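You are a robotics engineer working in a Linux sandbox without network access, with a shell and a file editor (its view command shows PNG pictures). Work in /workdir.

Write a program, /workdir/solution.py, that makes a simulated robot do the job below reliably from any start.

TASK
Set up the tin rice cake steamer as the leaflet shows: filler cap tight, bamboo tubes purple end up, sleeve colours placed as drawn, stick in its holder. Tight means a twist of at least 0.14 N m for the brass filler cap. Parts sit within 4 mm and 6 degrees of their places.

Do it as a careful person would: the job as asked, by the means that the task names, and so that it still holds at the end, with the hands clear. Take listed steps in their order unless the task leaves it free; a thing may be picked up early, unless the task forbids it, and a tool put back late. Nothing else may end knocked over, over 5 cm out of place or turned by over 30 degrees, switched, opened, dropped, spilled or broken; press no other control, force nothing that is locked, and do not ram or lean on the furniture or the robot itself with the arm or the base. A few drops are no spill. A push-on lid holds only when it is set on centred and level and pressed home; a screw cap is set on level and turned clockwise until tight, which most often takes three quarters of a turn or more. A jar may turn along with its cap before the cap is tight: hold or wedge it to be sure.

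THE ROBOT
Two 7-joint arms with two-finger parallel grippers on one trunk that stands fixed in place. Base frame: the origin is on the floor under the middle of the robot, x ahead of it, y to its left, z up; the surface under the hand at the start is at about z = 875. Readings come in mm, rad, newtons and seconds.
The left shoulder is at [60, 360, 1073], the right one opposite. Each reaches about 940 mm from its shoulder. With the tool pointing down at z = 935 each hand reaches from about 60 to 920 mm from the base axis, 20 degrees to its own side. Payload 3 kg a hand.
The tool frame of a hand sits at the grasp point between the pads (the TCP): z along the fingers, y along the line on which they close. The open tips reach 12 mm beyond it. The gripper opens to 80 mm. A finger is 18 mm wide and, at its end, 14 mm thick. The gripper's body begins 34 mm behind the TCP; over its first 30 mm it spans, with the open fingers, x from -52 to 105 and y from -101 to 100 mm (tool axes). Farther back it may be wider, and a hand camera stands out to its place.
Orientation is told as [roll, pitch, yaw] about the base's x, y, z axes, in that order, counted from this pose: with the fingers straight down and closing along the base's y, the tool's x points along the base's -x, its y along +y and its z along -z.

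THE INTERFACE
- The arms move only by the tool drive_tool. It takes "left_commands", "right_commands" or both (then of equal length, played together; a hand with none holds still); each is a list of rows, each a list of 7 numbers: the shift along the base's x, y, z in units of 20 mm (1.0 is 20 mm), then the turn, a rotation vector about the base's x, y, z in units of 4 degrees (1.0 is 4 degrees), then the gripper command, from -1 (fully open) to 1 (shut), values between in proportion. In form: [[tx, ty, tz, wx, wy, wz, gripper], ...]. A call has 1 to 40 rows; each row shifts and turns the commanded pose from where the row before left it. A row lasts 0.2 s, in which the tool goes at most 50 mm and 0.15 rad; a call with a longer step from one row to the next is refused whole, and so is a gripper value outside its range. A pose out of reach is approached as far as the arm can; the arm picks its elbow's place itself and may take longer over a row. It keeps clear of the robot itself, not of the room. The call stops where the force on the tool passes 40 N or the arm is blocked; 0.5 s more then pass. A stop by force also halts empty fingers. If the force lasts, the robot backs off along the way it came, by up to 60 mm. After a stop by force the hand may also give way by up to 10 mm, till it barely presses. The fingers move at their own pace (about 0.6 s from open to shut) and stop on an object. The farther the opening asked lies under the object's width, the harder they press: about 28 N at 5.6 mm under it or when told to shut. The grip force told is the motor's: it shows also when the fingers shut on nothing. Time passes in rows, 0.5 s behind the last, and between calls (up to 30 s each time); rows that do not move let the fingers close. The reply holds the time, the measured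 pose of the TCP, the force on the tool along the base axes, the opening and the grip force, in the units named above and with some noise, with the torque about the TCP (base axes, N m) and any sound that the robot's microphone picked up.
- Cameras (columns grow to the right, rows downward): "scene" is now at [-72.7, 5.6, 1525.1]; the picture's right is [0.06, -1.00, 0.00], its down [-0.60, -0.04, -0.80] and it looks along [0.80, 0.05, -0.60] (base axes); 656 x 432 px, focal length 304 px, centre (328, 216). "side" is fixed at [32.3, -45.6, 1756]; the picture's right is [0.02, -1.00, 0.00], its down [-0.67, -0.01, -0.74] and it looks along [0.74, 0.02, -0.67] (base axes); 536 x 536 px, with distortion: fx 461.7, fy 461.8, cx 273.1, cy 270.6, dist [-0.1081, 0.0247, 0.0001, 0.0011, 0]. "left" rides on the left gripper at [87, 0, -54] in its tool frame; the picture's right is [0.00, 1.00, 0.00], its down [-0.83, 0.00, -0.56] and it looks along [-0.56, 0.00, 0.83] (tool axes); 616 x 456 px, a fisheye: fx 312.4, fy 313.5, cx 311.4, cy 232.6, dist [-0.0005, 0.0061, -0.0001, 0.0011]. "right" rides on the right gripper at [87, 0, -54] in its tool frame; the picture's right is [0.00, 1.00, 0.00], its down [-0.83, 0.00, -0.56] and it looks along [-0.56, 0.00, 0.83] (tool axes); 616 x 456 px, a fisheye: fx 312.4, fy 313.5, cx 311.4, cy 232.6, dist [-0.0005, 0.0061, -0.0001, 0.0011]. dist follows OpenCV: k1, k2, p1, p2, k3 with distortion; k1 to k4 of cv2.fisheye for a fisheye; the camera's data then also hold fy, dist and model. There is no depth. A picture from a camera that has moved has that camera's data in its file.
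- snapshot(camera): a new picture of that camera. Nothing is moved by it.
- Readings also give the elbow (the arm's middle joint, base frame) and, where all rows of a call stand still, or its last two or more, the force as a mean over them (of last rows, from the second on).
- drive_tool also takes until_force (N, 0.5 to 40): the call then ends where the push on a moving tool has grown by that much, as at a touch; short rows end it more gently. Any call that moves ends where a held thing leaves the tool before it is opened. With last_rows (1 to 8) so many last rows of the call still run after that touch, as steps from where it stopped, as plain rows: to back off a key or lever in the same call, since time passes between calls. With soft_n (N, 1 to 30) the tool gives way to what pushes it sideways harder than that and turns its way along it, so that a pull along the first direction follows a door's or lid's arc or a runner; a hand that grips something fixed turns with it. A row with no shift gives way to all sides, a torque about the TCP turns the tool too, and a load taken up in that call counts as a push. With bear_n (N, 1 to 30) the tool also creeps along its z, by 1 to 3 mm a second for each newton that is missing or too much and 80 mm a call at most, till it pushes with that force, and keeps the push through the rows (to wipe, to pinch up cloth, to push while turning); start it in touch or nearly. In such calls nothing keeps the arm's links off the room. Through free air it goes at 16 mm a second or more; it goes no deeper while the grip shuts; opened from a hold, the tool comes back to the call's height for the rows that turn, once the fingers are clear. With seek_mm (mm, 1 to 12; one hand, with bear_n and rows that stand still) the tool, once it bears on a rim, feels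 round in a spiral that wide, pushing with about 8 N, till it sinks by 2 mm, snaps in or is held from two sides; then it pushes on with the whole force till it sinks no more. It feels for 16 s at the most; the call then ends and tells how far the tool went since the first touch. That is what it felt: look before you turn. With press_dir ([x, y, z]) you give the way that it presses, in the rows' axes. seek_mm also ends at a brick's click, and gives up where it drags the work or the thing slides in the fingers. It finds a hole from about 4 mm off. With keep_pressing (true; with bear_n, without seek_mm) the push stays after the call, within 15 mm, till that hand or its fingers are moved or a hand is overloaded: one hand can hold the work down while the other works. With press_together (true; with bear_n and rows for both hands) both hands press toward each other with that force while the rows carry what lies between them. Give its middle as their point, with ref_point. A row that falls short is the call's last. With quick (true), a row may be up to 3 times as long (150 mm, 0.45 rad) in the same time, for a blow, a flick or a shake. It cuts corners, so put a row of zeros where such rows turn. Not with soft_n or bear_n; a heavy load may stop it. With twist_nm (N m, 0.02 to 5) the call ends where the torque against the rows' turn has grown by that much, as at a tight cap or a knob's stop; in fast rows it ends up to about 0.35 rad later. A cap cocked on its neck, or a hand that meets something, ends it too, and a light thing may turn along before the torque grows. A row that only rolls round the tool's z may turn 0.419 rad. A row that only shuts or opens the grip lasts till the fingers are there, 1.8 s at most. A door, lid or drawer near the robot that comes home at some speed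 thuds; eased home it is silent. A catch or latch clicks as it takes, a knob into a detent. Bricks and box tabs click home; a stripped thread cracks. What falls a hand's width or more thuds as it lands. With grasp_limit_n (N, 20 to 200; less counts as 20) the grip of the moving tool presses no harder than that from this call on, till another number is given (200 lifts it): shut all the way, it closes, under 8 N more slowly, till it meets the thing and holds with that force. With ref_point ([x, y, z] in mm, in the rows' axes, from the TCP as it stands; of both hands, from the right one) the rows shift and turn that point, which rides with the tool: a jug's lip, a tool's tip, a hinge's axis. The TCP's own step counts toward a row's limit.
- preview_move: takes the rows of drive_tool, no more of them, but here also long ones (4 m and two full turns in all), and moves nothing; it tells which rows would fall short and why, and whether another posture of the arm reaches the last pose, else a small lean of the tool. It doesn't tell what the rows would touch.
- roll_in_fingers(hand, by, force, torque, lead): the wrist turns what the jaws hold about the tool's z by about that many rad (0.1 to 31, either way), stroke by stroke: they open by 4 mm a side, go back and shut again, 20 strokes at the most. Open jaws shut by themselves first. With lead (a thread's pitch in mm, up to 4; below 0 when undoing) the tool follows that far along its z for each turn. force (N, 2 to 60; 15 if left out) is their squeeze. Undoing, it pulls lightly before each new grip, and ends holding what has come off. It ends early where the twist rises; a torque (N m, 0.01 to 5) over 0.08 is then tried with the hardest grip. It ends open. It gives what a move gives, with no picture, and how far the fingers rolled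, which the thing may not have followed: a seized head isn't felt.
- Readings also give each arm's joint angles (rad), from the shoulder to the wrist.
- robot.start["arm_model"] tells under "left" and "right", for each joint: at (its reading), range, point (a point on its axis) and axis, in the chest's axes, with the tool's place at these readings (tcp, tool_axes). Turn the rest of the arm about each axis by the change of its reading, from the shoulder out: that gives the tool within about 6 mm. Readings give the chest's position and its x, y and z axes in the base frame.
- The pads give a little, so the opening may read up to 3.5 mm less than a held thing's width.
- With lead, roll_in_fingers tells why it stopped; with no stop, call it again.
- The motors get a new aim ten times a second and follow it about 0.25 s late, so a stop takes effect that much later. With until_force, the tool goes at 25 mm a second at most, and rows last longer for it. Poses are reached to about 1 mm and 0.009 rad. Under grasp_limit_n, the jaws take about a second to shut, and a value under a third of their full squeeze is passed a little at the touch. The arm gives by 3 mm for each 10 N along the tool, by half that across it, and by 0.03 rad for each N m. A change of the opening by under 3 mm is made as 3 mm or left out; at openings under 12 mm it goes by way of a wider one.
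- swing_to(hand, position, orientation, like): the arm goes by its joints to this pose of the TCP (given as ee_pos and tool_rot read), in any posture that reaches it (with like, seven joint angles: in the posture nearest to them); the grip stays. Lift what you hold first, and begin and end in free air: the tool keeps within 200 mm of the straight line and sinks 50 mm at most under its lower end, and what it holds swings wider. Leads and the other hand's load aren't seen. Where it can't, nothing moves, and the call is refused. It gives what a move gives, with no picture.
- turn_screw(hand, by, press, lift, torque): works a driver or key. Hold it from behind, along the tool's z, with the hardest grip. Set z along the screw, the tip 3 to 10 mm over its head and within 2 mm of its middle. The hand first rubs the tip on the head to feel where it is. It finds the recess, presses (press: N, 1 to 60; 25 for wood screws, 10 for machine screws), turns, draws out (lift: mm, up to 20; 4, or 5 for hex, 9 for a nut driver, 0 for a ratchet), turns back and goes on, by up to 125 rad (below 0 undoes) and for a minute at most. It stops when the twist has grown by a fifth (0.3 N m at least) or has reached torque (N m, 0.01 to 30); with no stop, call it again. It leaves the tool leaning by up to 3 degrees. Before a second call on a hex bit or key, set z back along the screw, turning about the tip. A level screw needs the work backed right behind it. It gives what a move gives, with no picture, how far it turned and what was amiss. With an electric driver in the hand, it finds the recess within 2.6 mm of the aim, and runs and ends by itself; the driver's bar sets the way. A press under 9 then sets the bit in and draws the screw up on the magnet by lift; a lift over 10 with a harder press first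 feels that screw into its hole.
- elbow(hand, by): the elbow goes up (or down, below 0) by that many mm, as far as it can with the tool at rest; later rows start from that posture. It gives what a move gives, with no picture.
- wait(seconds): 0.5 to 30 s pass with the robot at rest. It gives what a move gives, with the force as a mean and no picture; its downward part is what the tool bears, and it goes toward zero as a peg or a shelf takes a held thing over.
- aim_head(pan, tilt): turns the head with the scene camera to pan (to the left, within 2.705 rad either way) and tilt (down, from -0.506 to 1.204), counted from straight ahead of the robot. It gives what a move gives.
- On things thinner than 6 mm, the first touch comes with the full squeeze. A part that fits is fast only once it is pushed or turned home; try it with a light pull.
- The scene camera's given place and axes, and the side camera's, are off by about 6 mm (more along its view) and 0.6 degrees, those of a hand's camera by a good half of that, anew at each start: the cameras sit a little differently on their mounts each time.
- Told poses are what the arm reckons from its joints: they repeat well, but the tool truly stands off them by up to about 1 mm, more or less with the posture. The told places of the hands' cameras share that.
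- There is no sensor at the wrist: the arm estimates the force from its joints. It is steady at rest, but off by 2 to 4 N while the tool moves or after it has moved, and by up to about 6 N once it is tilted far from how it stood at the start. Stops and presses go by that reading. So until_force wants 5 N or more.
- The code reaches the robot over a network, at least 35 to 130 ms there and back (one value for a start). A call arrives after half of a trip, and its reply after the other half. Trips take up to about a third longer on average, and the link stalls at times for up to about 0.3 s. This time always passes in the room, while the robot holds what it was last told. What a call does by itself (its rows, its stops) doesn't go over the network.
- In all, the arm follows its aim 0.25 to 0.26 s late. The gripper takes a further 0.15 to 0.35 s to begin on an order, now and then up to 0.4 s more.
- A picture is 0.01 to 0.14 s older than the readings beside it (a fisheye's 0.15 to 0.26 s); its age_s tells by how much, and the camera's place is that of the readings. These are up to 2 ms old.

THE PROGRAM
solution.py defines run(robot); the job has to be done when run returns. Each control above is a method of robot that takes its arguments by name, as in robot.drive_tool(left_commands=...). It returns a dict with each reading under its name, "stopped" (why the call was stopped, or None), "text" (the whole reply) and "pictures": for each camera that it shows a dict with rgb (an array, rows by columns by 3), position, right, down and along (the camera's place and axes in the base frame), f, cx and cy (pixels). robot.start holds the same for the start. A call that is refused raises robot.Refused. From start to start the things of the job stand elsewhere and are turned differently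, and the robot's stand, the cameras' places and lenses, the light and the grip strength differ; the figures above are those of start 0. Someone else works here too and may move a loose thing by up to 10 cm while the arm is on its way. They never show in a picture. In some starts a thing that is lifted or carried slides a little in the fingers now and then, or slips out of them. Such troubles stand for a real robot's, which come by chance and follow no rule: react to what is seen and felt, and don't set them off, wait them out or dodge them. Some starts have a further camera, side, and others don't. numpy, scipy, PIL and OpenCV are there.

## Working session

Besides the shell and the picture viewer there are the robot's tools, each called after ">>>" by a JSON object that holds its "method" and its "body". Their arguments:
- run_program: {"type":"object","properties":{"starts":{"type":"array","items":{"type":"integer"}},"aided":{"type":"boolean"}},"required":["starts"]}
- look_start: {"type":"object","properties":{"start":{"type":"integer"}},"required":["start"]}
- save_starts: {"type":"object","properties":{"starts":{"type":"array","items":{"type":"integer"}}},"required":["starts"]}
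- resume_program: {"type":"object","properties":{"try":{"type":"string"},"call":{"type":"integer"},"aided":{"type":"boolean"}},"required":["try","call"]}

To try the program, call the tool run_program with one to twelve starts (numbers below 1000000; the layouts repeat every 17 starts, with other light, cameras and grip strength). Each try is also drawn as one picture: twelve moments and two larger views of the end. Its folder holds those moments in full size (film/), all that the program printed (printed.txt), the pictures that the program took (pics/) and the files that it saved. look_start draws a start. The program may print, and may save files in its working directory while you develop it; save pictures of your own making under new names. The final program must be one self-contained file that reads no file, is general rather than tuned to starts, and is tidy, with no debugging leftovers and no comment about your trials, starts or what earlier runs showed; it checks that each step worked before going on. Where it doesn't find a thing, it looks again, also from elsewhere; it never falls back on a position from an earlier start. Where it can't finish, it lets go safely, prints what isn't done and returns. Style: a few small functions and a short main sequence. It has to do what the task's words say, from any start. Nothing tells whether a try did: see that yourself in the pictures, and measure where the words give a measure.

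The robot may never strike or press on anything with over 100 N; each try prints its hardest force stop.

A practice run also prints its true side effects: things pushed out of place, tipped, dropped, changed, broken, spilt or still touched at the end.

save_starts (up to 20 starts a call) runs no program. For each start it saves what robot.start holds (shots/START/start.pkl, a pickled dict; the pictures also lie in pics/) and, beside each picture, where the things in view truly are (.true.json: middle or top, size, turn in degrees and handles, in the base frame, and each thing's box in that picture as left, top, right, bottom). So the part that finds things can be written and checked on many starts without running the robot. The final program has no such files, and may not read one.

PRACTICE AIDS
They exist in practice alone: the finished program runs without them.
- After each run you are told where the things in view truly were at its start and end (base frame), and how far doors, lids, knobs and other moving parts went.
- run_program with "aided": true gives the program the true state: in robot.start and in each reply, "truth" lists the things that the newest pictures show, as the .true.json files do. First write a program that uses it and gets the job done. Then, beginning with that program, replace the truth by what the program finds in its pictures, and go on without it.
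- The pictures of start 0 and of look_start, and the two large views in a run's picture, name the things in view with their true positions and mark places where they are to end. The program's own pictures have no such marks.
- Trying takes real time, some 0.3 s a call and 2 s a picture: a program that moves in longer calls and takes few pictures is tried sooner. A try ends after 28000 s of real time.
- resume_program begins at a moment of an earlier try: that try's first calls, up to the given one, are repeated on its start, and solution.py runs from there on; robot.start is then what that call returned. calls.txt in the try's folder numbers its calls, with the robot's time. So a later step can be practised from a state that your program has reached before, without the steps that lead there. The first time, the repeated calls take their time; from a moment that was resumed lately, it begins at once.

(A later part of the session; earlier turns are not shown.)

```bash
cd /workdir; sed -n 1,420p dev/main.py
```

```text
"""Set up the rice cake steamer as its leaflet shows: lid, filler cap, tubes, sleeves, stick.

Parts are found by matching models made of circles and cylinders to the hand cameras' pictures.
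The right hand passes parts to the left one by way of the spot that the lid leaves free on the tray.
Lengths are in mm and angles in degrees. A hand's attitude is its (heading, forward lean).
"""
from contextlib import contextmanager, suppress
from dataclasses import dataclass, replace
from itertools import product

import cv2
import numpy as np
from numpy.linalg import norm
from scipy.spatial.transform import Rotation

UP, FLAT = np.array([0., 0., 1.]), np.array([1., 1., 0.])
COUNTER, TRAY = 875, 881
HEIGHTS = {'boiler': COUNTER, 'leaflet': 936}
TIGHT = .14                 # N m
TRIES = 8


class Mishap(Exception):
    """Something did not go as planned; the step may be tried again."""


@contextmanager
def tolerated(title):
    try:
        yield
    except Mishap as mishap:
        print(f'{title}: {mishap}')


def polar(radius, angle):
    angle = np.radians(angle)
    return radius * np.stack([np.cos(angle), np.sin(angle), 0 * angle], -1)


def turned(vector):
    return Rotation.from_rotvec(np.asarray(vector, float), degrees=True).as_matrix()


def turn_between(old, new):
    return Rotation.from_matrix(new @ old.T).as_rotvec(degrees=True)


def bearing(vector):
    return np.degrees(np.arctan2(vector[1], vector[0]))


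def wrapped(angle):
    return (angle + 180) % 360 - 180


def unit(vectors):
    return vectors / (norm(vectors, axis=-1, keepdims=True) + 1e-12)


def best_first(items, merits):
    return [items[index] for index in np.argsort(np.negative(merits), kind='stable')]


def grid(radius, step):
    line = np.arange(-(radius // step), radius // step + 1) * step
    return np.array([(x, y, 0.) for x in line for y in line])


def box(*sides, step):
    lines = [np.linspace(low, high, int((high - low) / step) + 2) for low, high in sides]
    return np.array(list(product(*lines)))


# ---------------------------------------------------------------- the parts

@dataclass(eq=False)
class Shape:
    """A part in its own frame: the origin is the middle of its foot, z points up along it."""
    solids: list = ()       # cylinders: x, y, radius, bottom, top, radius of the bore
    rings: list = ()        # circles that show as edges: x, y, radius, z
    paint: list = ()        # circles that show in a colour: x, y, radius, z, colour
    lit: list = ()          # the same for a part that lies, if its flank looks lighter then
    foot: list = ()         # more rings, which give weight to the foot of a part in the hand
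    bulk: list = ()         # more cylinders, only to keep clear of
    matt: bool = True       # whether the sides of the cylinders show as edges
    keyed: bool = False     # whether its heading matters
    least: float = .42      # the likeness from which it counts as seen
    grip: tuple = ()        # height of the grip, width there, leans of the hand
    entry: tuple = ()       # how deep it goes into or over its base, and how much of that it slides by itself
    play: list = ((0, 0, 0),)   # turns by which it may be off its known pose
    mark: object = None     # a shape that shows at one of its ends only

    @property
    def length(self):
        return self.solids[0][3] + self.solids[-1][4]


SOCKETS = [polar(50, angle)[:2] for angle in (65, -65, 180)]
PIPE_AT, HOLDER_AT = polar(55, 0)[:2], polar(96.5, -130)[:2]
SCALE = .415                # of the leaflet's view from above
SWIVEL = [UP * angle for angle in (0, -6, 6)]

BOILER = Shape([(0, 0, 79.5, 0, 105, 77.5), (*PIPE_AT, 8.7, 20, 118, 0), (*HOLDER_AT, 8.2, 25, 83, 0)],
               [(0, 0, 76.7, 105.8), (0, 0, 79.9, 105), (*PIPE_AT, 5.5, 120), (*HOLDER_AT, 5.7, 84)],
               [(0, 0, 76, 85, 'tin'), (*PIPE_AT, 3, 105, 'warm')],
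               bulk=[(0, y, 30, 0, 93, 0) for y in (-90, 90)], keyed=True, play=SWIVEL)
PIPE = Shape([(0, 0, 8.7, -11, -3, 0)], [(0, 0, 5.5, 0)], [(0, 0, 7, -2, 'warm')])
HOLDER = Shape([(0, 0, 8.2, -59, -1, 0)], [(0, 0, 5.7, 0)], [(0, 0, 2, 0, 'dark')], matt=False)
LID = Shape([(0, 0, 82.6, 8.5, 10, 0)] + [(*at, 19, 10, 34, 18) for at in SOCKETS],
            [(0, 0, 82.6, 10.1), (*PIPE_AT, 9.9, 10.3)]
            + [(*at, *ring) for at in SOCKETS for ring in ((15.9, 32.3), (19.2, 33.3), (4.7, 10.6))],
            [(0, 0, 74, 10, 'tin')], foot=[(0, 0, 83.4, 9.5)] + [(*at, 20.4, 10.8) for at in SOCKETS],
            bulk=[(0, 0, 77, 0, 10, 0)], matt=False, keyed=True, play=SWIVEL, grip=(26, 39, (10, 20, 0, -10)),
            entry=(24, 0))
CAP = Shape([(0, 0, 15.9, 1, 31, 0)], [(0, 0, 15.5, 31.8), (0, 0, 15.7, .8)], [(0, 0, 9, 20, 'brass')],
            grip=(27, 31, (12, 0, 24)), entry=(5, 0), mark=Shape(rings=[(0, 0, 10, 0)]))
TUBE = Shape([(0, 0, 15, 2, 148, 11)], [(0, 0, 13.7, 150.1), (0, 0, 11, 150.2), (0, 0, 14.8, 1)],
             [(0, 0, 5, 145, 'purple'), (0, 0, 12.5, 148, 'warm'), (0, 0, 8, 60, 'warm')],
             grip=(132, 30, (20, 30)), entry=(24, 0), mark=Shape([], [(0, 0, 11, 150)], [(0, 0, 4, 146, 'purple')]))
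SLEEVE = Shape([(0, 0, 20.5, 1, 70, 18.5)],
               [(0, 0, 20.4, 69.8), (0, 0, 15.7, 68.5), (0, 0, 20.5, 61), (0, 0, 20.8, 9.7), (0, 0, 20.4, .8)],
               grip=(64, 40, (20, 30)), entry=(126, 38))
SLEEVES = {colour: replace(SLEEVE, paint=[(0, 0, 18.8, 68, colour)]) for colour in ('red', 'blue', 'yellow')}
STICK = Shape([(0, 0, 4, 2, 139, 0), (0, 0, 8, 142, 174, 0)], [(0, 0, 6.8, 175.4), (0, 0, 7.4, 141), (0, 0, 3.9, .8)],
              [(0, 0, 3, 146, 'brown'), (0, 0, 3, 172, 'warm'), (0, 0, 1, 110, 'warm')],
              [(0, 0, 4, 149, 'tan'), (0, 0, 4, 165, 'tan'), (0, 0, 1, 30, 'pale'), (0, 0, 1, 110, 'pale')],
              [(0, 0, 3.9, .8)] * 3, least=.35, grip=(159, 15, (28, 38)), entry=(60, 0), play=grid(3, 3))
LEAFLET = Shape([], [(0, 0, 34.5, 0), (*SCALE * PIPE_AT, 6.7, 0)] + [(*SCALE * at, 8.7, 0) for at in SOCKETS],
                [(*SCALE * PIPE_AT, 3, 0, 'warm'), (0, 0, 6, 0, 'tin')],
                bulk=[(x, y, 35, -90, 0, 0) for x in range(-35, 230, 26) for y in range(-26, 200, 55)], least=.5)
TUBES = ['left tube', 'right tube', 'front tube']
SHAPES = {'boiler': BOILER, 'leaflet': LEAFLET, 'pipe': PIPE, 'holder': HOLDER, 'lid': LID,
          **dict.fromkeys(TUBES, TUBE), **{colour + ' sleeve': shape for colour, shape in SLEEVES.items()},
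          'cap': CAP, 'stick': STICK}
PARTS = [name for name, shape in SHAPES.items() if shape.grip]

# The least and the most hue, saturation and brightness; white has the brightness 1.
COLOURS = {'tin': ((-30, 0, 0), (330, .3, 9)), 'dark': ((-30, 0, 0), (330, 1, .35)), 'warm': ((20, .35, 0), (50, 1, 9)),
           'brass': ((32, .62, .12), (50, 1, 9)), 'brown': ((18, .4, 0), (40, 1, .4)),
           'tan': ((18, .4, 0), (38, 1, .58)), 'pale': ((32, .35, .35), (50, 1, 9)),
           'purple': ((255, .22, 0), (330, 1, 9)), 'yellow': ((33, .4, 0), (55, 1, 9)),
           'red': ((-25, .25, 0), (15, 1, 9)), 'blue': ((200, .2, 0), (250, 1, 9))}

# How freely a fit may shift a thing along x, y and z and turn it about them.
LEVEL, LOOSE, HELD, FREE = (5, 5, .3, 0, 0, 3), (5, 5, 2, .7, .7, 3), (3, 3, 3, 1, 1, 0), (5, 5, 3, 3, 3, 3)


class Thing:
    """A shape at a place. score tells how well it was last seen there; a lost thing is no longer there."""

    def __init__(self, shape, at, axes=np.eye(3)):
        self.shape, self.at, self.axes = shape, np.array(at, float), axes
        self.score, self.lost = 0, False

    @property
    def heading(self):
        return bearing(self.axes[:, 0])

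    @property
    def tilt(self):
        return np.degrees(np.arccos(np.clip(self.axes[2, 2], -1, 1)))

    @property
    def lying(self):
        return self.tilt > 45

    @property
    def middle(self):
        return self.point(UP * self.shape.length / 2)

    def standing(self, height):
        return Thing(self.shape, self.at * FLAT + height * UP, turned(UP * self.heading))

    def flipped(self):
        return Thing(self.shape, self.point(UP * self.shape.length), self.axes * (1, -1, -1))

    def point(self, local):
        return self.at + np.asarray(local, float) @ self.axes.T

    def local(self, points):
        return (points - self.at) @ self.axes

    def distance(self, points):
        x, y, radius, bottom, top, _ = np.array([*self.shape.solids, *self.shape.bulk]).T
        u, v, w = self.local(points).T[..., None]
        return np.maximum(np.hypot(u - x, v - y) - radius, np.maximum(w - top, bottom - w)).min()

    def hides(self, points, eye):
        """Tell for each point whether this thing is in its way to the eye."""
        points = self.local(points)
        rays, hidden = unit(self.local(eye) - points) + 1e-9, np.zeros(len(points), bool)
        for x, y, radius, bottom, top, bore in self.shape.solids:
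            off, flat = points[:, :2] - (x, y), (rays[:, :2] ** 2).sum(1)
            nearest = -(off * rays[:, :2]).sum(1) / flat
            miss = (off ** 2).sum(1) - flat * nearest ** 2
            half = np.sqrt(np.maximum((radius - .4) ** 2 - miss, 0) / flat)
            ends = np.sort((np.array([[bottom + .3], [top - .3]]) - points[:, 2]) / rays[:, 2], 0)
            enters, leaves = np.maximum(nearest - half, ends[0]).clip(0), np.minimum(nearest + half, ends[1])
            farthest = miss + flat * np.maximum(nearest - enters, leaves - nearest) ** 2
            hidden |= (enters < leaves) & (farthest > bore ** 2)
        return hidden

    def outline(self, eye, others=(), gap=2.5):
        """Give points on the edges that the eye can see, and the way that the edge runs at each."""
        points, ways = [], []
        for x, y, radius, z in self.shape.rings:
            angles = np.linspace(0, 360, int(25 * radius ** .5 / gap), endpoint=False)
            points.append((x, y, z) + polar(radius, angles))
            ways.append(polar(1, angles + 90))
        for (x, y, radius, bottom, top, _), side in product(self.shape.solids if self.shape.matt else (), (-1, 1)):
            sight = self.local(eye)[:2] - (x, y)
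            if norm(sight) > radius:
                heights = np.arange(bottom + 2, top - 1, 1.5 * gap)[:, None]
                angle = bearing(sight) + side * np.degrees(np.arccos(radius / norm(sight)))
                points.append((x, y, 0) + polar(radius, angle) + heights * UP)
                ways.append(0 * heights + UP)
        points, ways = self.point(np.vstack(points)), np.vstack(ways) @ self.axes.T
        seen = ~np.any([thing.hides(points, eye) for thing in (self, *others)], 0)
        return points[seen], ways[seen]


def laid(shape, floor, way):
    """Give a shape that lies with its middle over a point of the floor and its top toward a bearing."""
    foot = floor + UP * shape.solids[-1][2] - polar(shape.length / 2, way)
    return Thing(shape, foot, turned(UP * way) @ turned((0, 90, 0)))


def rack_under(tubes, stick):
    """Give the rack in which the tubes, from left to right, and the stick stand."""
    holes = [thing.at[:2] for thing in (*tubes, stick)]
    line = holes[0] + np.outer(np.linspace(-18, 165, 12), unit(holes[2] - holes[0]))
    return Thing(Shape([(*at, 26, 0, 28, 0) for at in holes], bulk=[(*at, 27, 0, 28, 0) for at in line]), TRAY * UP)


def joined(base, parts):
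    """Give one thing made of a base and the parts that stand upright on it."""
    solids, rings = list(base.shape.solids), list(base.shape.rings)
    for part in parts:
        x, y, z = base.local(part.at)
        solids += [np.add(solid, (x, y, 0, z, z, 0)) for solid in part.shape.solids]
        rings += [np.add(ring, (x, y, 0, z)) for ring in part.shape.rings]
    return Thing(replace(base.shape, solids=solids, rings=rings), base.at, base.axes)


# ---------------------------------------------------------------- seeing

def sample(image, pixels, outside=0):
    return cv2.remap(image, pixels.astype(np.float32), None, cv2.INTER_LINEAR, borderValue=outside)


class View:
    """A hand camera's picture. mount is the shift and turn by which the camera sits off its told place."""

    def __init__(self, picture, mount):
        self.picture, self.mount = picture, mount
        self.told = Rotation.from_matrix([picture[axis] for axis in ('right', 'down', 'along')]).as_matrix()
        rgb = picture['rgb'].astype(np.float32)
        white = rgb[rgb.min(2) >= np.percentile(rgb.min(2), 70)].mean(0)
        self.rgb = cv2.GaussianBlur(rgb / white, (0, 0), .7)
        across, down = (cv2.Sobel(self.rgb, -1, *order, scale=1 / 8) for order in ((1, 0), (0, 1)))
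        grain = np.dstack([(across ** 2 - down ** 2).sum(2), 2 * (across * down).sum(2)])
        self.grain = cv2.GaussianBlur(grain / ((across ** 2 + down ** 2).sum(2, keepdims=True) + .02 ** 2), (0, 0), 1)
        hsv = cv2.cvtColor(self.rgb, cv2.COLOR_RGB2HSV)
        hsv[..., 0] = (hsv[..., 0] + 30) % 360 - 30
        self.masks = {colour: cv2.inRange(hsv, *bounds) for colour, bounds in COLOURS.items()}

    @property
    def eye(self):
        return self.picture['position'] + self.mount[:3] @ self.told

    def project(self, points):
        lens, ahead = self.picture, (points - self.eye) @ (self.told.T @ turned(self.mount[3:]))
        aside = np.hypot(ahead[..., 0], ahead[..., 1]) + 1e-9
        angle = np.arctan2(aside, ahead[..., 2])
        scale = angle * np.polyval([*lens['dist'][::-1], 1], angle ** 2) / aside
        return ahead[..., :2] * scale[..., None] * (lens['f'], lens['fy']) + (lens['cx'], lens['cy'])

    def shows(self, pixels):
        return ((pixels > 4) & (pixels < np.array(self.rgb.shape[1::-1]) - 5)).all(-1)

    def normals(self, points, ways):
        return unit(self.project(points + .1 * ways) - self.project(points))[:, ::-1] * (1, -1)

    def edges(self, pixels, normals, reach):
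        """Tell how far along each normal the best edge lies, and how plain it is."""
        steps = np.arange(-reach - .5, reach + .6, .5)
        line = sample(self.rgb, pixels[:, None] + steps[:, None] * normals[:, None])
        slope, steps = norm(line[:, 2:] - line[:, :-2], axis=2), steps[2:-2]
        before, here, after = slope[:, :-2], slope[:, 1:-1], slope[:, 2:]
        peaks = (here > before) * (here >= after) * np.sqrt(here) * np.exp(-(steps / reach) ** 2)
        best = np.arange(len(pixels)), peaks.argmax(1)
        shift = steps[best[1]] + .25 * (before - after)[best] / np.minimum((before - 2 * here + after)[best], -1e-9)
        found = (peaks[best] > 0) & self.shows(pixels)
        return found * shift, found * here[best] ** 2 / (here[best] ** 2 + .04 ** 2)

    def misfit(self, thing, others, reach):
        """Give for each point of the outline: how it follows the thing and the mount, its miss, its weight."""
        points, ways = thing.outline(self.eye, others)
        if not len(points):
            return np.zeros((0, 14))
        pixels, normals = self.project(points), self.normals(points, ways)
        slope = np.stack([((self.project(points + step) - pixels) * normals).sum(1) * 10 for step in .1 * np.eye(3)], 1)
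        return np.column_stack([slope, np.radians(np.cross(points - thing.at, slope)), -slope @ self.told.T,
                                -np.radians(np.cross(points - self.eye, slope)) @ self.told.T,
                                *self.edges(pixels, normals, reach)])

    def likeness(self, thing, others=(), shifts=np.zeros((1, 3))):
        """Rate, up to 1, how well edges and colours agree with the thing at each of the shifts."""
        points, ways = thing.outline(self.eye, others, gap=4)
        if not len(points):
            return np.zeros(len(shifts))
        x, y = self.normals(points, ways).T
        grain = sample(self.grain, self.project(points + shifts[:, None]))
        score = (grain * np.c_[x * x - y * y, 2 * x * y]).sum((1, 2))
        whole = len(thing.outline(self.eye, gap=4)[0] if others else points)
        score /= max(self.shows(self.project(points)).sum(), .4 * whole)
        for x, y, radius, z, colour in thing.lying and thing.shape.lit or thing.shape.paint:
            if colour != 'purple' or unit(thing.local(self.eye) - (x, y, z))[2] > .3:
                points = thing.point((x, y, z) + polar(radius, np.arange(0, 360, 30))) + shifts[:, None]
                score *= np.minimum(1, .2 + sample(self.masks[colour], self.project(points), 255).mean(1) / 200)
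        return score


def fit(views, thing, give, others=(), reaches=(6, 4, 3, 2.5, 2.5), mount_give=(0,) * 6):
    """Move the thing, and with mount_give the camera too, till its outline lies on the pictures' edges."""
    give, total = np.r_[give, mount_give], np.zeros(12)
    for reach in reaches:
        table = np.vstack([view.misfit(thing, others, reach) for view in views])
        rows, misses, step = table[:, :12] * give, table[:, 12], np.zeros(12)
        for scale in np.linspace(1, .25, 6) * reach:
            weighted = rows.T * table[:, 13] / (2 + 2 * ((misses - rows @ step) / scale) ** 2) ** 2
            step = np.linalg.solve(weighted @ rows + np.eye(12), weighted @ misses - total)
        total += step
        step *= give
        thing.at, thing.axes = thing.at + step[:3], turned(step[3:6]) @ thing.axes
        views[0].mount += step[6:]


def detect(views, poses, radius, give, others=(), doubt=1):
    """Find a thing within a radius of one of the given poses, or give None."""
    shape, shifts, guesses, wide = poses[0].shape, grid(min(radius, 25), 2), [], radius > 25

    def free(thing):
        return not wide or all(other.distance(thing.point(np.outer((.5, .9), UP * shape.length))) > 8
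                               for other in others)

    for pose, cell in product(poses, grid(radius + 24, 50)):
        thing = Thing(shape, pose.at + cell, pose.axes)
        if not wide or views[0].shows(views[0].project(thing.point(UP * shape.rings[0][3]))):
            lookers, hiding = (views[:1], ()) if wide else (views, others)
            thing.at += shifts[sum(view.likeness(thing, hiding, shifts) for view in lookers).argmax()]
            if free(thing):
                guesses.append(thing)
    guesses = best_first(guesses, [sum(view.likeness(thing)[0] for view in views) for thing in guesses])[:12]
    for thing in guesses:
        fit(views, thing, give, others)
        thing.score = np.mean([view.likeness(thing, others) for view in views]) * free(thing)
    seen = [thing for thing in guesses if thing.score >= shape.least * doubt]
    return max(seen, key=lambda thing: thing.score, default=None)


def detect_keyed(views, poses, radius, give, others, doubt=1):
    """Like detect, for a thing whose heading is unknown: its rim is found first."""
    shape = poses[0].shape
    rim = replace(shape, solids=shape.solids[:1], rings=shape.rings[:1], paint=shape.paint[:1])
    rim = detect(views, [Thing(rim, pose.at, pose.axes) for pose in poses], radius, give, doubt=doubt)
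    if rim:
        poses = [Thing(shape, rim.at, rim.axes @ turned(UP * heading)) for heading in range(0, 360, 5)]
        return detect(views, poses, 3, give, others, doubt)


def discover(views, shape, around, others):
    """Find a shape that stands anywhere near a point, at its height, or give None."""
    if shape is LEAFLET:
        poses = [Thing(shape, around, turned(UP * heading) @ turned((0, -60, 0))) for heading in (-12, 0, 12)]
        return detect(views, poses, 300, FREE)
    return (detect_keyed if shape.keyed else detect)(views, [Thing(shape, around)], 300, LOOSE, others)


def discover_fallen(views, shape, around, others):
    """Find a shape that lies, or the lid where it leans on something, near a point, or give None."""
    floor = around * FLAT + UP * (TRAY + COUNTER) / 2
    if shape is LID:
        poses = [Thing(shape, floor + UP * polar(83, tilt)[1], turned(polar(tilt, way)))
                 for tilt, way in product(range(8, 70, 8), range(0, 360, 15))]
        return detect_keyed(views, poses, 120, FREE, others, doubt=.8)
    return detect(views, [laid(shape, floor, way) for way in range(0, 360, 6)], 200, FREE, others, doubt=.8)


def right_way_round(view, thing):
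    """Give a lying thing with its top at the right end, by whether its mark shows at the end near the eye."""
    mark = thing.shape.mark
    if not mark:
        return thing
    near, far = sorted((thing, thing.flipped()), key=lambda end: norm(end.point(UP * mark.rings[0][3]) - view.eye))
    return near if view.likeness(Thing(mark, near.at, near.axes), shifts=grid(2, 1)).max() > .4 else far


def refind_held(view, thing, pinch, across):
    """Give the pose of a thing that may have slid or swung about the point where it is pinched."""
    shape, guesses = replace(thing.shape, rings=[*thing.shape.rings, *thing.shape.foot]), []
    slides = np.arange(-32, 8)[:, None] * thing.axes[:, 2]
    for ahead, turn in product((-4, 0, 4), np.unique(np.multiply(shape.play, FLAT), axis=0)):
        at = pinch + turned(turn) @ (thing.at - pinch) + ahead * np.cross(across, thing.axes[:, 2])
        guess = Thing(shape, at, turned(turn) @ thing.axes)
        guess.at += slides[view.likeness(guess, shifts=slides).argmax()]
        fit([view], guess, HELD, reaches=(8, 6, 4, 3, 2.5, 2.5))
        misses, weights = view.misfit(guess, (), 3).T[12:]
        guesses.append((np.mean(weights / (1 + misses ** 2)) - .003 * norm(guess.at - thing.at), guess.at, guess.axes))
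    return max(guesses, key=lambda guess: guess[0])[1:]


# ---------------------------------------------------------------- moving

DOWN = np.diag([-1., 1., -1.])
CAMERA, GAZE = np.array([87., 0., -54.]), unit(np.array([-.4, 0., 1.]))
BODY = np.vstack([box((-32, 32), (-102, 102), (-90, -34), step=14), box((32, 105), (-16, 16), (-75, -34), step=14),
                  box((-50, -46), (-20, 20), (-70, -46), step=14), box((-55, 55), (-55, 55), (-260, -100), step=40)])
FINGER = np.vstack([box((-9, 9), (0, 14), (-8, 12), step=10), box((-10, 10), (8, 26), (-34, -18), step=10)])
STRETCH = 700               # of the arm from its shoulder, less the wrist's offset
```

```bash
cd /workdir; sed -n 420,760p dev/main.py
```

```text
STRETCH = 700               # of the arm from its shoulder, less the wrist's offset
STROKE = (55, 12), (-65, 12)    # the attitudes between which the left hand turns the cap
NUDGES = [0 * UP, *polar(1.8, np.array([0, 180, 90, 270]))]


def tool_axes(attitude):
    return turned(UP * attitude[0]) @ turned((0, -attitude[1], 0)) @ DOWN


class Hand:
    """An arm with its gripper and camera. at, attitude and axes are its commanded pose."""

    def __init__(self, robot, side):
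        self.robot, self.side, self.reply = robot, side, robot.start
        self.outward = 1 if side == 'left' else -1
        self.shoulder = np.array(robot.start['chest position']) + (60, 360 * self.outward, 0)
        self.home, self.posture = np.array([520., 380 * self.outward, 1210]), self.read('joint angles')
        self.mount, self.attitude, self.opening = np.zeros(6), np.zeros(2), 80
        self.load = self.hold = self.origin = None
        self.take_pose()

    def read(self, name):
        return np.array(self.reply[f'{self.side}_{name}'], float)

    def take_pose(self):
        self.at = self.read('ee_pos')
        self.axes = Rotation.from_euler('xyz', self.read('tool_rot')).as_matrix() @ DOWN
        heading = self.attitude[0] + wrapped(bearing(self.axes[:, 1]) - 90 - self.attitude[0])
        self.attitude = np.array([heading, bearing((-self.axes[2, 2], self.axes[:, 2] @ polar(1, heading)))])

    def commands(self, rows):
        return {self.side + '_commands': [[*map(float, row), 1 - self.opening / 40] for row in rows]}

    def plan(self, to, attitude, step=35, turn=7):
        askew, swing = turn_between(tool_axes(self.attitude), self.axes), attitude - self.attitude
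        shares = np.linspace(0, 1, int(max(norm(to - self.at) / step, (abs(swing).sum() + norm(askew)) / turn)) + 2)
        axes = [turned(askew * (1 - share)) @ tool_axes(self.attitude + share * swing) for share in shares]
        return [[*(to - self.at) * shares[1] / 20, *turn_between(old, new) / 4] for old, new in zip(axes, axes[1:])]

    def move(self, to, attitude=None, step=35, turn=7, rest=3, **guard):
        """Go straight to a pose. With a guard, tell whether a touch ended the move."""
        attitude = self.attitude if attitude is None else np.array(attitude, float)
        rows = self.plan(to, attitude, step, turn) + [[0] * 6] * rest
        for first in range(0, len(rows), 40):
            self.reply = self.robot.drive_tool(**self.commands(rows[first:first + 40]), **guard)
            if self.reply['stopped']:
                break
        stopped, miss = self.reply['stopped'], norm(self.read('ee_pos') - to)
        short = 'out of reach' in self.reply['text'] and miss > 2
        self.at, self.attitude, self.axes = np.array(to, float), attitude, tool_axes(attitude)
        if stopped or miss > 1.6:
            self.take_pose()
        if self.load:
            self.load.at, self.load.axes = self.at + self.axes @ self.hold.at, self.axes @ self.hold.axes
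            if 'left the tool' in (stopped or '') or self.read('width') < self.load.shape.grip[1] - 6:
                self.load.lost, self.load = True, None
                raise Mishap('it slipped out of the fingers')
        if (stopped and not guard) or (short and not stopped):
            raise Mishap(f'the {self.side} arm did not get through')
        return bool(stopped)

    def relax(self):
        """Bring the shoulder back to its usual posture, if it has drifted far from that."""
        if abs(self.read('joint angles') - self.posture)[[0, 2]].sum() > 1.2:
            with suppress(self.robot.Refused):
                self.reply = self.robot.swing_to(hand=self.side, position=self.at.tolist(), like=self.posture.tolist(),
                                                 orientation=self.read('tool_rot').tolist())
                self.take_pose()

    def open(self, opening):
        self.opening, self.load = opening, None
        self.reply = self.robot.drive_tool(**self.commands([[0] * 6]))

    def grip(self, width):
        self.open(0)
        if abs(self.read('width') - width) > 4:
            self.open(width + 14)
            raise Mishap('the fingers missed it')

    def carry(self, thing):
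        """Note how a thing sits in the fingers."""
        self.load, self.hold = thing, Thing(thing.shape, (thing.at - self.at) @ self.axes, self.axes.T @ thing.axes)

    def placing(self, at, attitude):
        """Give the pose at an attitude that brings the load's foot to a point."""
        return at - tool_axes(attitude) @ self.hold.at, attitude

    def upright(self, at, heading):
        """Give the pose at a heading in which the load stands at a point, as upright as the camera's bracket allows."""
        lean = bearing((-self.hold.axes[2, 2], -self.hold.axes[0, 2]))
        return self.placing(at, (heading, min(lean, 14 + self.load.shape.grip[0] / 2)))

    def matching(self, thing):
        """Give the heading at which the load is turned like a thing."""
        return self.unwound(thing.at, self.attitude[0] + thing.heading - self.load.heading)

    def stances(self, at):
        return [self.upright(at, heading) for heading in self.headings(at)]

    def headings(self, at):
        """List the headings that the hand can take at a point, the easier first."""
        return [bearing(at - self.shoulder) + side for side in sorted(range(-110, 111, 10), key=abs)]

    def unwound(self, at, heading):
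        """Add or take off a full turn, so that the heading is within the wrist's range at a point."""
        middle = bearing(at - self.shoulder) - 45 * self.outward
        return middle + wrapped(heading - middle)

    def allows(self, at, attitude):
        """Tell whether the wrist stays on the shoulder's side of the hand, unless the hand leans little."""
        lean, outward = abs(attitude[1]), unit((at - self.shoulder) * FLAT)
        return lean < 20 or tool_axes(attitude)[:, 2] @ outward > .6 * np.sin(np.radians(lean))

    def span(self, at):
        return norm((at - self.shoulder) * FLAT)

    def look(self):
        return View(self.robot.snapshot(camera=self.side)['pictures'][self.side], self.mount)

    def stretch(self, at, attitude):
        along = tool_axes(attitude)[:, 2]
        wrist = at - 207 * along - self.shoulder
        return np.hypot(wrist @ along, norm(np.cross(wrist, along)) - 88)

    def reaches(self, high, low, attitude):
        rows = self.plan(high, np.array(attitude, float), 80, 15) + [[*(low - high) / 20, 0, 0, 0]]
        return 'fall short' not in self.robot.preview_move(**self.commands(rows))['text']

    def room(self, at, attitude, things, opening=None):
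        """Tell how far the hand would be from the things and the counter; with no opening given, its load too."""
        finger = FINGER + (0, (opening or self.read('width')) / 2, 0)
        points = [BODY, finger, finger * (1, -1, 1)]
        if self.load and not opening:
            for x, y, radius, bottom, top, _ in (*self.load.shape.solids, *self.load.shape.bulk):
                points += [self.hold.point((x, y, z) + polar(radius, np.arange(0, 360, 30))) for z in (bottom, top)]
        points = at + np.vstack(points) @ tool_axes(attitude).T
        return min([points[:, 2].min() - COUNTER] + [thing.distance(points) for thing in things])

    def merit(self, at, attitude, rise, things, opening=None):
        """Rate a pose by the room for the hand, less what the arm lacks to reach it and to rise from it."""
        stretch = max(self.stretch(at, attitude), self.stretch(at + rise * UP, attitude))
        return min(self.room(at, attitude, things, opening), 12) + min(0, STRETCH - stretch)


# ---------------------------------------------------------------- the job

# Spots on the tray, from where the lid lay: to pass a part from hand to hand, and to get one out of the way.
RELAY, SIDING = grid(30, 15) + (-25, 15, 0), np.array([(55., y, 0.) for y in (-60, 0, 60)])


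class Job:
    """What is known of the counter, and the moves that build the steamer on it."""

    def __init__(self, robot):
        self.robot, self.left, self.right = robot, Hand(robot, 'left'), Hand(robot, 'right')
        self.things, self.fitted, self.spare = {}, [], None
        self.seats = {'lid': ('boiler', (0, 0, 98)),
                      'pipe': ('lid', (*PIPE_AT, 22)), 'cap': ('pipe', (0, 0, -5)),
                      'holder': ('lid', (*HOLDER_AT, -14)), 'stick': ('holder', (0, 0, -60)),
                      **{tube: ('lid', (*at, 10)) for tube, at in zip(TUBES, SOCKETS)}}

    def others(self, *names):
        return [thing for name, thing in self.things.items() if name not in names and not thing.lost]

    def nearer(self, at):
        return min((self.left, self.right), key=lambda hand: hand.span(at))

    def seat(self, name):
        base, place = self.seats[name]
        return Thing(SHAPES[name], self.things[base].point(place), turned(UP * self.things[base].heading))

    # -- getting about

    def travel(self, hand, to, attitude, alone=True):
        """Go to a pose by the lowest clear way, after the other hand has made room."""
        if alone:
            self.make_way(hand)
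        things = [thing for thing in self.others() if thing is not hand.load]
        for height in np.arange(min(hand.at[2], to[2]), 1300, 10):
            start, end = (at * FLAT + UP * max(at[2], height) for at in (hand.at, to))
            way = zip(np.linspace(start, end, 16), np.linspace(hand.attitude, attitude, 16))
            if all(hand.room(*pose, things) > 10 for pose in way):
                break
        if start[2] > hand.at[2] + 1:
            hand.move(start, step=25, rest=1)
        if end[2] > to[2] + 1:
            hand.move(end, attitude, rest=1)
        hand.move(to, attitude)

    def park(self, hand):
        if norm(hand.at - hand.home) > 5:
            self.travel(hand, hand.home, (0, 0), alone=False)
            hand.relax()

    def make_way(self, hand):
        self.park(self.right if hand is self.left else self.left)

    def choose(self, hand, options, rise, things, opening):
        """Pick from poses, the better first, one with room for the open hand and in reach from above."""
        self.make_way(hand)
        merits = [hand.merit(*option, rise, things, opening) - .05 * rank for rank, option in enumerate(options)]
        for at, attitude in best_first(options, merits)[:12]:
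            if hand.room(at, attitude, things, opening) > 1 and hand.reaches(at + rise * UP, at, attitude):
                return at, attitude
        raise Mishap(f'there is no room for the {hand.side} hand')

    def look_at(self, hand, point, heading, distance, lean=0):
        for farther, more in product((0, 40, 80), (0, 10, 20, 30)):
            attitude = (heading, lean + more)
            to = point - tool_axes(attitude) @ (CAMERA + (distance + farther) * GAZE)
            if hand.stretch(to, attitude) < STRETCH and hand.room(to, attitude, self.others(), 80) > 20:
                self.travel(hand, to, attitude)
                hand.open(80)
                return hand.look()
        raise Mishap(f'the {hand.side} hand cannot look there')

    # -- finding things

    def lookouts(self, hand, around):
        """Give pairs of views of the counter round a point, each from another side."""
        for offset, heading in ((0, 0), (-100, 30), (100, -30), (0, 60), (0, -60)):
            middle = around * FLAT + (0, offset, TRAY)
            with tolerated('While searching'):
                points = [middle + polar(side, heading + 90) for side in (-50, 50)]
                yield middle, [self.look_at(hand, point, heading, 410) for point in points]

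    def search(self, hand, names, around, height=TRAY):
        """Look for things till all are found. A round part that was seen before may have fallen over since."""
        missing, decoys = list(names), []
        for middle, views in self.lookouts(hand, around):
            for name in list(missing):
                shape, others = SHAPES[name], self.others(*missing)
                thing = discover(views, shape, middle * FLAT + UP * HEIGHTS.get(name, height), others)
                if name in self.things and shape.grip and not shape.keyed and not (thing and thing.score > .6):
                    fallen = discover_fallen(views, shape, middle, others + decoys)
                    if fallen and not (thing and thing.score > fallen.score):
                        decoys.append(fallen)
                        thing = self.examine(fallen, others) or thing
                if thing:
                    self.things[name] = thing
                    missing.remove(name)
            if not missing:
                return views
        raise Mishap('cannot find the ' + ', '.join(missing))

    def examine(self, thing, others):
        """Look closely along a lying part. Give it with its top at the right end, or None if it isn't there."""
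        for hand in sorted((self.left, self.right), key=lambda hand: hand.span(thing.middle)):
            ahead = bearing(thing.middle - hand.shoulder)
            side = wrapped(2 * (bearing(thing.axes[:, 2]) - ahead)) / 2
            with tolerated('While looking closely'):
                views = [self.look_at(hand, thing.middle, ahead + turn, 220, lean=20)
                         for turn in (side, side - np.copysign(50, side))]
                found = detect(views, [thing], 14, FREE, others, doubt=.9)
                if found:
                    return right_way_round(views[0], found)

    def sight(self, views, name, radius, give, near=None, doubt=1):
        """Find a thing again near its known place, and tell whether it is there."""
        near, others = near or self.things[name], self.others(name, 'boiler')
        poses = [Thing(near.shape, near.at, turned(turn) @ near.axes) for turn in near.shape.play]
        found = list(filter(None, (detect(views, [pose], radius, give, others, doubt) for pose in poses)))
        merits = [thing.score - .02 * norm(turn_between(near.axes, thing.axes)) for thing in found]
        if found:
            self.things[name] = best_first(found, merits)[0]
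        return bool(found)

    def calibrate(self, hand):
        """Learn how the camera sits on the hand, from views of the lid all round, near and far."""
        lid = self.things['lid'] = self.things['lid'].standing(TRAY)
        ahead = bearing(lid.at - hand.shoulder)
        views = [self.look_at(hand, lid.at, ahead + side, distance)
                 for side, distance in ((55, 270), (0, 360), (-55, 270), (-20, 170))]
        fit(views, lid, (30, 30, .3, 0, 0, 10), self.others('lid'),
            reaches=(14, 12, 10, 8, 6, 6, 4, 3, 2.5, 2.5), mount_give=(3, 3, 3, .35, .35, .35))
        if min(view.likeness(lid) for view in views) < LID.least:
            hand.mount[:] = 0
            raise Mishap('the views of the lid do not agree')

    def survey(self):
        self.search(self.left, ['boiler', 'leaflet'], np.array([700, 280, 0]))
        views = self.search(self.right, PARTS, np.array([700, -180, 0]))
        self.calibrate(self.right)
        self.calibrate(self.left)
        self.spare = self.things['lid'].at.copy()
        for name in PARTS:
            self.sight(views, name, 10, LOOSE, self.things[name].standing(TRAY))
        tubes = sorted((self.things[name] for name in TUBES), key=lambda tube: -tube.at[1])
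        self.things.update(zip(TUBES, tubes), rack=rack_under(tubes, self.things['stick']))

    def read_leaflet(self):
        """Read from the view from above which sleeve goes on which tube."""
        view = self.look_at(self.left, self.things['leaflet'].at, 0, 170, lean=20)
        if not self.sight([view], 'leaflet', 20, (5, 5, 5, 3, 3, 3)):
            self.search(self.left, ['leaflet'], self.things['boiler'].at + (0, 150, 0))
            raise Mishap('the drawing is not where it was')
        colours = []
        for at in SOCKETS:
            ring = view.project(self.things['leaflet'].point((*SCALE * at, 0) + polar(7.4, np.arange(0, 360, 10))))
            hue = cv2.cvtColor(sample(view.rgb, ring[None]).mean(1, keepdims=True), cv2.COLOR_RGB2HSV)[0, 0, 0]
            colours.append(min(SLEEVES, key=lambda colour: abs(wrapped(hue - np.mean(COLOURS[colour], 0)[0]))))
        if len(set(colours)) < len(SOCKETS):
            raise Mishap('cannot make out the colours')
        self.seats.update({colour + ' sleeve': (tube, (0, 0, 24)) for colour, tube in zip(colours, TUBES)})

    def refresh(self):
        """Check that the loose parts are where they were, and search for those that are not."""
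        loose = {name: self.things[name] for name in PARTS if name not in self.fitted}
        view = self.look_at(self.right, np.mean([thing.at for thing in loose.values()], 0) * FLAT + TRAY * UP, 0, 400)
        for name, thing in loose.items():
            thing.lost = thing.lost or (thing.at[2] < TRAY + 50 and not self.sight([view], name, 8, LEVEL))
            self.things[name] = thing
        for name, thing in loose.items():
            if thing.lost:
                self.search(self.left if thing.at[1] > self.spare[1] + 60 else self.right, [name], thing.at)

    def measure_boiler(self):
        views = [self.look_at(self.left, self.things['boiler'].at + 100 * UP, heading, 270) for heading in (30, -70)]
        if not self.sight(views, 'boiler', 14, LEVEL, self.things['boiler'].standing(COUNTER)):
            self.search(self.left, ['boiler'], self.things['boiler'].at)
            raise Mishap('the boiler has moved')

    def follow_lid(self):
        """Let the boiler and all that is fitted to it go with the lid."""
        self.things['boiler'] = Thing(BOILER, self.things['lid'].at, self.things['lid'].axes).standing(COUNTER)
        for name in ('lid', 'pipe', 'holder', *self.fitted):
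            self.things[name] = self.seat(name)

    def inspect(self):
        """Give views of the steamer from two sides, and see where it stands now."""
        point = self.things['boiler'].at + 130 * UP
        views = [self.look_at(self.left, point, heading, 290, lean=12) for heading in (20, -25)]
        if self.fitted:
            self.follow_lid()
            steamer = joined(self.things['lid'], [self.things[name] for name in self.fitted[1:]])
            if not self.sight(views, 'lid', 12, LEVEL, steamer, doubt=.6):
                self.search(self.left, ['lid'], steamer.at, steamer.at[2])
            self.follow_lid()
        return views

    def in_place(self, name):
```

```bash
cd /workdir; sed -n 760,1060p dev/main.py
```

```text
    def in_place(self, name):
        """Look whether a part sits in its place."""
        if not self.sight(self.inspect(), name, 10, LOOSE, self.seat(name), doubt=.6):
            return False
        thing, seat = self.things[name], self.seat(name)
        off, askew = thing.middle - seat.middle, abs(wrapped(thing.heading - seat.heading)) * thing.shape.keyed
        return norm(off[:2]) < (8 if name == 'stick' else 5) and abs(off[2]) < 3 and max(thing.tilt, askew) < 6

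    # -- handling things

    def grips(self, hand, thing, aslant=False):
        """List the poses in which the hand may take a thing, the better first. Aslant, it can be tipped upright."""
        height, width, leans = thing.shape.grip
        if thing.shape is LID:
            pairs = [[(lid.point((*SOCKETS[2], height)), (wrapped(lid.heading + side), lean))
                      for lid in (thing, self.seat('lid'))] for lean in leans for side in (-90, 90)]
            return [here for here, there in pairs if hand.room(*there, [self.things['leaflet']], width + 12) > 2]
        if thing.lying:
            way, shares = bearing(thing.axes[:, 2]), (1, .55, .2) if thing.shape is TUBE and not aslant else (1,)
            points = [thing.point(share * height * UP) + UP * max(0, 16.5 - width / 2) for share in shares]
            attitudes = [(-48, 0)] if aslant else list(product((0, 15, -15, -30, -45), (0, 180)))
            poses = [(at, (hand.unwound(at, way + back), lean)) for at in points for lean, back in attitudes]
            return [pose for pose in poses if hand.allows(*pose)]
        at = thing.point(height * UP)
        return [(at, (heading, lean)) for lean in leans for heading in hand.headings(at)]

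    def rate(self, hand, thing, others, aslant=False):
        """Rate the best of the poses in which the hand may take a thing."""
        grips, opening = self.grips(hand, thing, aslant), thing.shape.grip[1] + 14
        return max((hand.merit(*grip, 60, others, opening) for grip in grips), default=-50)

    def make_room(self, hand, name):
        """If it is the sleeves that hem a part in, move them away, the nearer first, till there is room."""
        thing = self.things[name]
        sleeves = [other for other in PARTS if other.endswith('sleeve') and other not in self.fitted]
        for sleeve in sorted(sleeves, key=lambda other: norm(self.things[other].middle - thing.middle)):
            if self.rate(hand, thing, self.others(name)) > 3 or self.rate(hand, thing, self.others(name, *sleeves)) < 2:
                return
            if not self.things[sleeve].lying:
                helper = self.nearer(self.things[sleeve].at)
                self.pick(helper, sleeve)
                self.set_aside(helper, sleeve, SIDING)

    def check_load(self, hand, view):
        """See how the load sits in the fingers, and make sure that it has not slid too far out of them."""
        thing = hand.load
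        thing.at, thing.axes = refind_held(view, thing, hand.at, hand.axes[:, 1])
        hand.carry(thing)
        if thing.local(hand.at)[2] > thing.shape.grip[0] + 8 or view.likeness(thing)[0] < thing.shape.least / 2:
            raise Mishap('it has slid too far in the fingers')

    def pick(self, hand, name, aslant=False):
        """Take a part after a close look at it, lift it and see how it sits."""
        if not name.endswith('sleeve'):
            self.make_room(hand, name)
        thing = self.things[name]
        width = thing.shape.grip[1]
        at, attitude = self.choose(hand, self.grips(hand, thing, aslant), 60, self.others(name), width + 14)
        hand.open(width + 14)
        self.travel(hand, at + 55 * UP, attitude)
        if not self.sight([hand.look()], name, 14, LOOSE):
            thing.lost = True
            raise Mishap('it is no longer there')
        at = self.things[name].point(thing.local(at))
        turn = turn_between(thing.axes, self.things[name].axes)[2] * (thing.shape.keyed or thing.lying)
        thing = self.things[name]
        hand.move(at + 35 * UP, (attitude[0] + turn, attitude[1]))
        if hand.move(at, step=8, until_force=8) and hand.at[2] > at[2] + 6:
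            raise Mishap('the fingers met something')
        hand.grip(width)
        hand.carry(thing)
        hand.origin = thing.at, hand.attitude
        hand.move(hand.at + 45 * UP, step=15)
        self.check_load(hand, hand.look())

    def release(self, hand):
        hand.open(hand.load.shape.grip[1] + 12)
        hand.move(hand.at + 60 * UP, step=15, rest=1)

    def put_down(self, hand, at, attitude):
        for nudge in NUDGES:
            self.travel(hand, at + nudge + 38 * UP, attitude)
            hand.move(at + nudge - 18 * UP, step=3, until_force=6)
            if hand.at[2] < at[2] + 14:
                return self.release(hand)
        raise Mishap('it came down on something')

    def set_aside(self, hand, name, places=RELAY):
        """Stand the load on a free spot near where the lid lay, which both hands reach."""
        others, spots = self.others(name), self.spare + places
        gaps = np.array([min(60, *(thing.distance(at[None]) for thing in others)) for at in spots])
        merits = gaps - .01 * norm(places - places.mean(0), axis=1)
        stances = [pose for at in best_first(spots[gaps > 28], merits[gaps > 28])[:3] for pose in hand.stances(at)]
        self.put_down(hand, *self.choose(hand, stances, 50, others, SHAPES[name].grip[1] + 12))
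        self.things[name] = self.things[name].standing(TRAY)

    def lay_aside(self, name):
        """Carry a lying part to where the lid lay, and lay it so that there is room to take it aslant."""
        shape, others, options, merits = SHAPES[name], self.others(name), [], []
        hand, taker = self.nearer(self.things[name].point(UP * shape.grip[0])), self.nearer(self.spare)
        self.pick(hand, name)
        toward = bearing(taker.shoulder - self.spare)
        for offset, turn in product(grid(30, 15) * (.5, 1, 0), range(-180, 180, 15)):
            thing = laid(shape, self.spare + offset, toward + turn)
            heading = hand.unwound(thing.at, hand.attitude[0] + toward + turn - bearing(hand.load.axes[:, 2]))
            pose = hand.placing(thing.at, (heading, hand.attitude[1]))
            if hand.allows(*pose) and hand.room(*pose, others) > 2:
                options.append(pose)
                merits.append(self.rate(taker, thing, others, aslant=True) - .02 * (norm(offset) + abs(turn)))
        self.put_down(hand, *self.choose(hand, best_first(options, merits), 50, others, shape.grip[1] + 12))
        thing = self.things[name]
        found = self.examine(laid(shape, thing.middle * FLAT + TRAY * UP, bearing(thing.axes[:, 2])), others)
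        if not found:
            thing.lost = True
            raise Mishap('it has rolled away')
        self.things[name] = found

    def take_fallen(self, name):
        """Take a fallen part so that it can be tipped upright, and give the hand that holds it."""
        hand = self.nearer(self.spare)
        for _ in range(4):
            thing = self.things[name]
            if norm(thing.middle - self.spare) < 70 and self.rate(hand, thing, self.others(name), aslant=True) > 2:
                self.pick(hand, name, aslant=True)
                return hand
            self.lay_aside(name)
        raise Mishap('there is no room to stand it up')

    def fetch(self, name):
        """Bring a part into the hand that is to put it in, and give that hand."""
        hand, thing = self.right if name == 'stick' else self.left, self.things[name]
        far = hand.span(thing.at) > max(hand.span(self.spare) + 10, self.right.span(thing.at))
        if thing.lying and name == 'stick':
            return self.take_fallen(name)
        if thing.lying:
            self.set_aside(self.take_fallen(name), name)
        elif far and name not in ('lid', 'stick'):
            self.pick(self.right, name)
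            self.set_aside(self.right, name)
        self.pick(hand, name)
        return hand

    def take_aim(self, hand, name, heading):
        """Look at the load and its base from the side. Give the mouth of its place, and the heading to go in with."""
        base, thing, seat = self.seats[name][0], hand.load, self.seat(name)
        depth = thing.shape.entry[0]
        asides = sorted(polar(50, heading + np.array([-90, 90])), key=lambda way: way @ (seat.at - hand.shoulder))
        facing = heading
        if name == 'lid':       # with the camera over the boiler and the lid on the side away from the leaflet
            facing = seat.heading - 90
            asides = [polar(CAMERA[0], facing) + polar(50, seat.heading + facing - heading)]
        poses = [hand.upright(seat.at + (depth + 12) * UP + aside, facing) for aside in asides]
        self.travel(hand, *max(poses, key=lambda pose: hand.merit(*pose, 0, [self.things['leaflet']])))
        view = hand.look()
        self.check_load(hand, view)
        if not self.sight([view], base, 8, LOOSE if base in TUBES else LEVEL, doubt=.5):
            raise Mishap(f'the {base} is not where it was')
        seat = self.seat(name)
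        mouth = seat.at + depth * self.things[base].axes[:, 2]
        return mouth, hand.matching(seat) if thing.shape.keyed else heading

    def insert(self, hand, name):
        """Lower the load into its place and let go; on a miss, try a little off."""
        shape, seat, others = SHAPES[name], self.seat(name), self.others(name, self.seats[name][0])
        depth, slide = shape.entry
        options = [hand.upright(seat.at, hand.matching(seat))] if shape.keyed else hand.stances(seat.at + slide * UP)
        _, (heading, _) = self.choose(hand, options, depth - slide + 12, others, shape.grip[1] + 12)
        for nudge in NUDGES:
            mouth, heading = self.take_aim(hand, name, heading)
            hand.move(*hand.upright(mouth + nudge + 10 * UP, heading))
            goal = hand.at - (10 + depth - slide) * UP
            touched = hand.move(goal if slide else goal - 9 * UP, step=3, until_force=9 if name == 'lid' else 6)
            if (touched or slide) and hand.at[2] < goal[2] + min(4, depth / 2):
                if name == 'stick':
                    hand.move(hand.at + UP)     # eases the pressure, which would make it lean in its holder
                return self.release(hand)
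            hand.move(hand.upright(mouth + nudge + 12 * UP, heading)[0], step=10)
        raise Mishap('it does not go in')

    def clear_hands(self):
        """Put back what is held, let go and lift the hands."""
        self.robot.wait(seconds=1.5)
        for hand in (self.left, self.right):
            with tolerated('While putting it back'):
                if hand.load:
                    self.put_down(hand, *hand.placing(*hand.origin))
            if hand.load:
                hand.load.lost = True
            hand.open(max(hand.opening, min(80, hand.read('width') + 12)))
            with tolerated('While lifting the hand'):
                if hand.at[2] < 1160:
                    hand.move(hand.at + 50 * UP, step=10, until_force=15)

    # -- the steps

    def install(self, name):
        if norm((self.things[name].at - self.seat(name).at) * FLAT) > 30 or not self.in_place(name):
            if name == 'lid':
                self.measure_boiler()
            self.refresh()
            self.insert(self.fetch(name), name)
            if not self.in_place(name):
                raise Mishap('it is not in its place')
        self.fitted.append(name)
        self.follow_lid()

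    @contextmanager
    def boiler_held(self):
        """Keep the boiler from turning: the right hand holds it by the stick's holder till the left one is clear."""
        hand, other, attitude = self.right, self.left, (self.things['boiler'].heading + 50, 45)
        view = self.look_at(hand, self.things['holder'].at, attitude[0], 210, lean=20)
        if not self.sight([view], 'holder', 8, LEVEL, doubt=.6):
            raise Mishap('the holder is not where it was')
        at = self.things['holder'].at - polar(4, attitude[0]) - 14 * UP
        back = at - 80 * tool_axes(attitude)[:, 2]
        hand.open(36)
        self.travel(hand, back, attitude)
        try:
            if hand.move(at, step=8, until_force=10):
                raise Mishap('the fingers met the boiler')
            hand.grip(17)
            yield
        finally:
            other.open(max(38, other.opening))
            other.move(other.at + 60 * UP * (other.at[2] < 1100), step=15, rest=1)
            hand.open(36)
            hand.move(back, step=15)

    def twist(self):
        """Turn on in small steps and give the mean torque on the cap, as the difference that letting go makes."""
        hand, torques = self.left, []
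        for _ in range(6):
            hand.move(hand.at, hand.attitude - (2, 0), rest=0, twist_nm=1)
            torques.append(hand.read('wrist_torque')[2])
        hand.open(38)
        hand.move(hand.at, rest=4)
        return np.mean(torques) - hand.read('wrist_torque')[2]

    def screw_down(self, at):
        """Turn the cap stroke by stroke, till it has twice in a row borne more than the torque asked for."""
        hand, torques = self.left, [0]
        for _ in range(20):
            if hand.move(at, STROKE[0], step=8, turn=8, rest=2, until_force=10 if hand.at[2] > at[2] + 10 else 25):
                raise Mishap('the fingers met something')
            hand.grip(CAP.grip[1])
            if torques[-1] > .1 or hand.move(at - .7 * UP, STROKE[1], rest=1, twist_nm=.3):
                torques.append(self.twist())
                if min(torques[-2:]) > TIGHT:
                    return
            else:
                hand.open(38)
        raise Mishap('it does not get tight')

    def tighten(self):
        with self.boiler_held():
            self.left.open(38)
            self.travel(self.left, self.things['cap'].at + 85 * UP, STROKE[0], alone=False)
            if not self.sight([self.left.look()], 'lid', 8, LEVEL, doubt=.5):
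                raise Mishap('the lid is not where it was')
            at = self.seat('pipe').at + 21 * UP
            self.left.move(at + 30 * UP)
            self.screw_down(at)
        self.seats['cap'] = ('pipe', (0, 0, -11))
        if not self.in_place('cap'):
            raise Mishap('it is not screwed down')

    def attempt(self, title, step, *arguments):
        """Carry out a step, beginning it anew after a mishap, and tell whether it was done."""
        for count in range(TRIES):
            try:
                if count and self.fitted:
                    self.inspect()
                step(*arguments)
                return True
            except (Mishap, self.robot.Refused) as mishap:
                print(f'{title}: {mishap}')
                self.clear_hands()
        return False


def steps(job):
    yield 'find the parts', job.survey
    yield 'read the leaflet', job.read_leaflet
    yield 'put on the lid', job.install, 'lid'
    yield 'put on the cap', job.install, 'cap'
    yield 'tighten the cap', job.tighten
    for name in (*TUBES, *(name for name in job.seats if name.endswith('sleeve')), 'stick'):
        yield f'put in the {name}', job.install, name


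def run(robot):
    job = Job(robot)
    for title, *step in steps(job):
        if not job.attempt(title, *step):
            print(f'Not done: {title}, and all that follows it.')
            break
    else:
        print('The steamer is set up.')
    for hand in (job.left, job.right):
        with tolerated('While clearing the hands'):
            job.park(hand)
```

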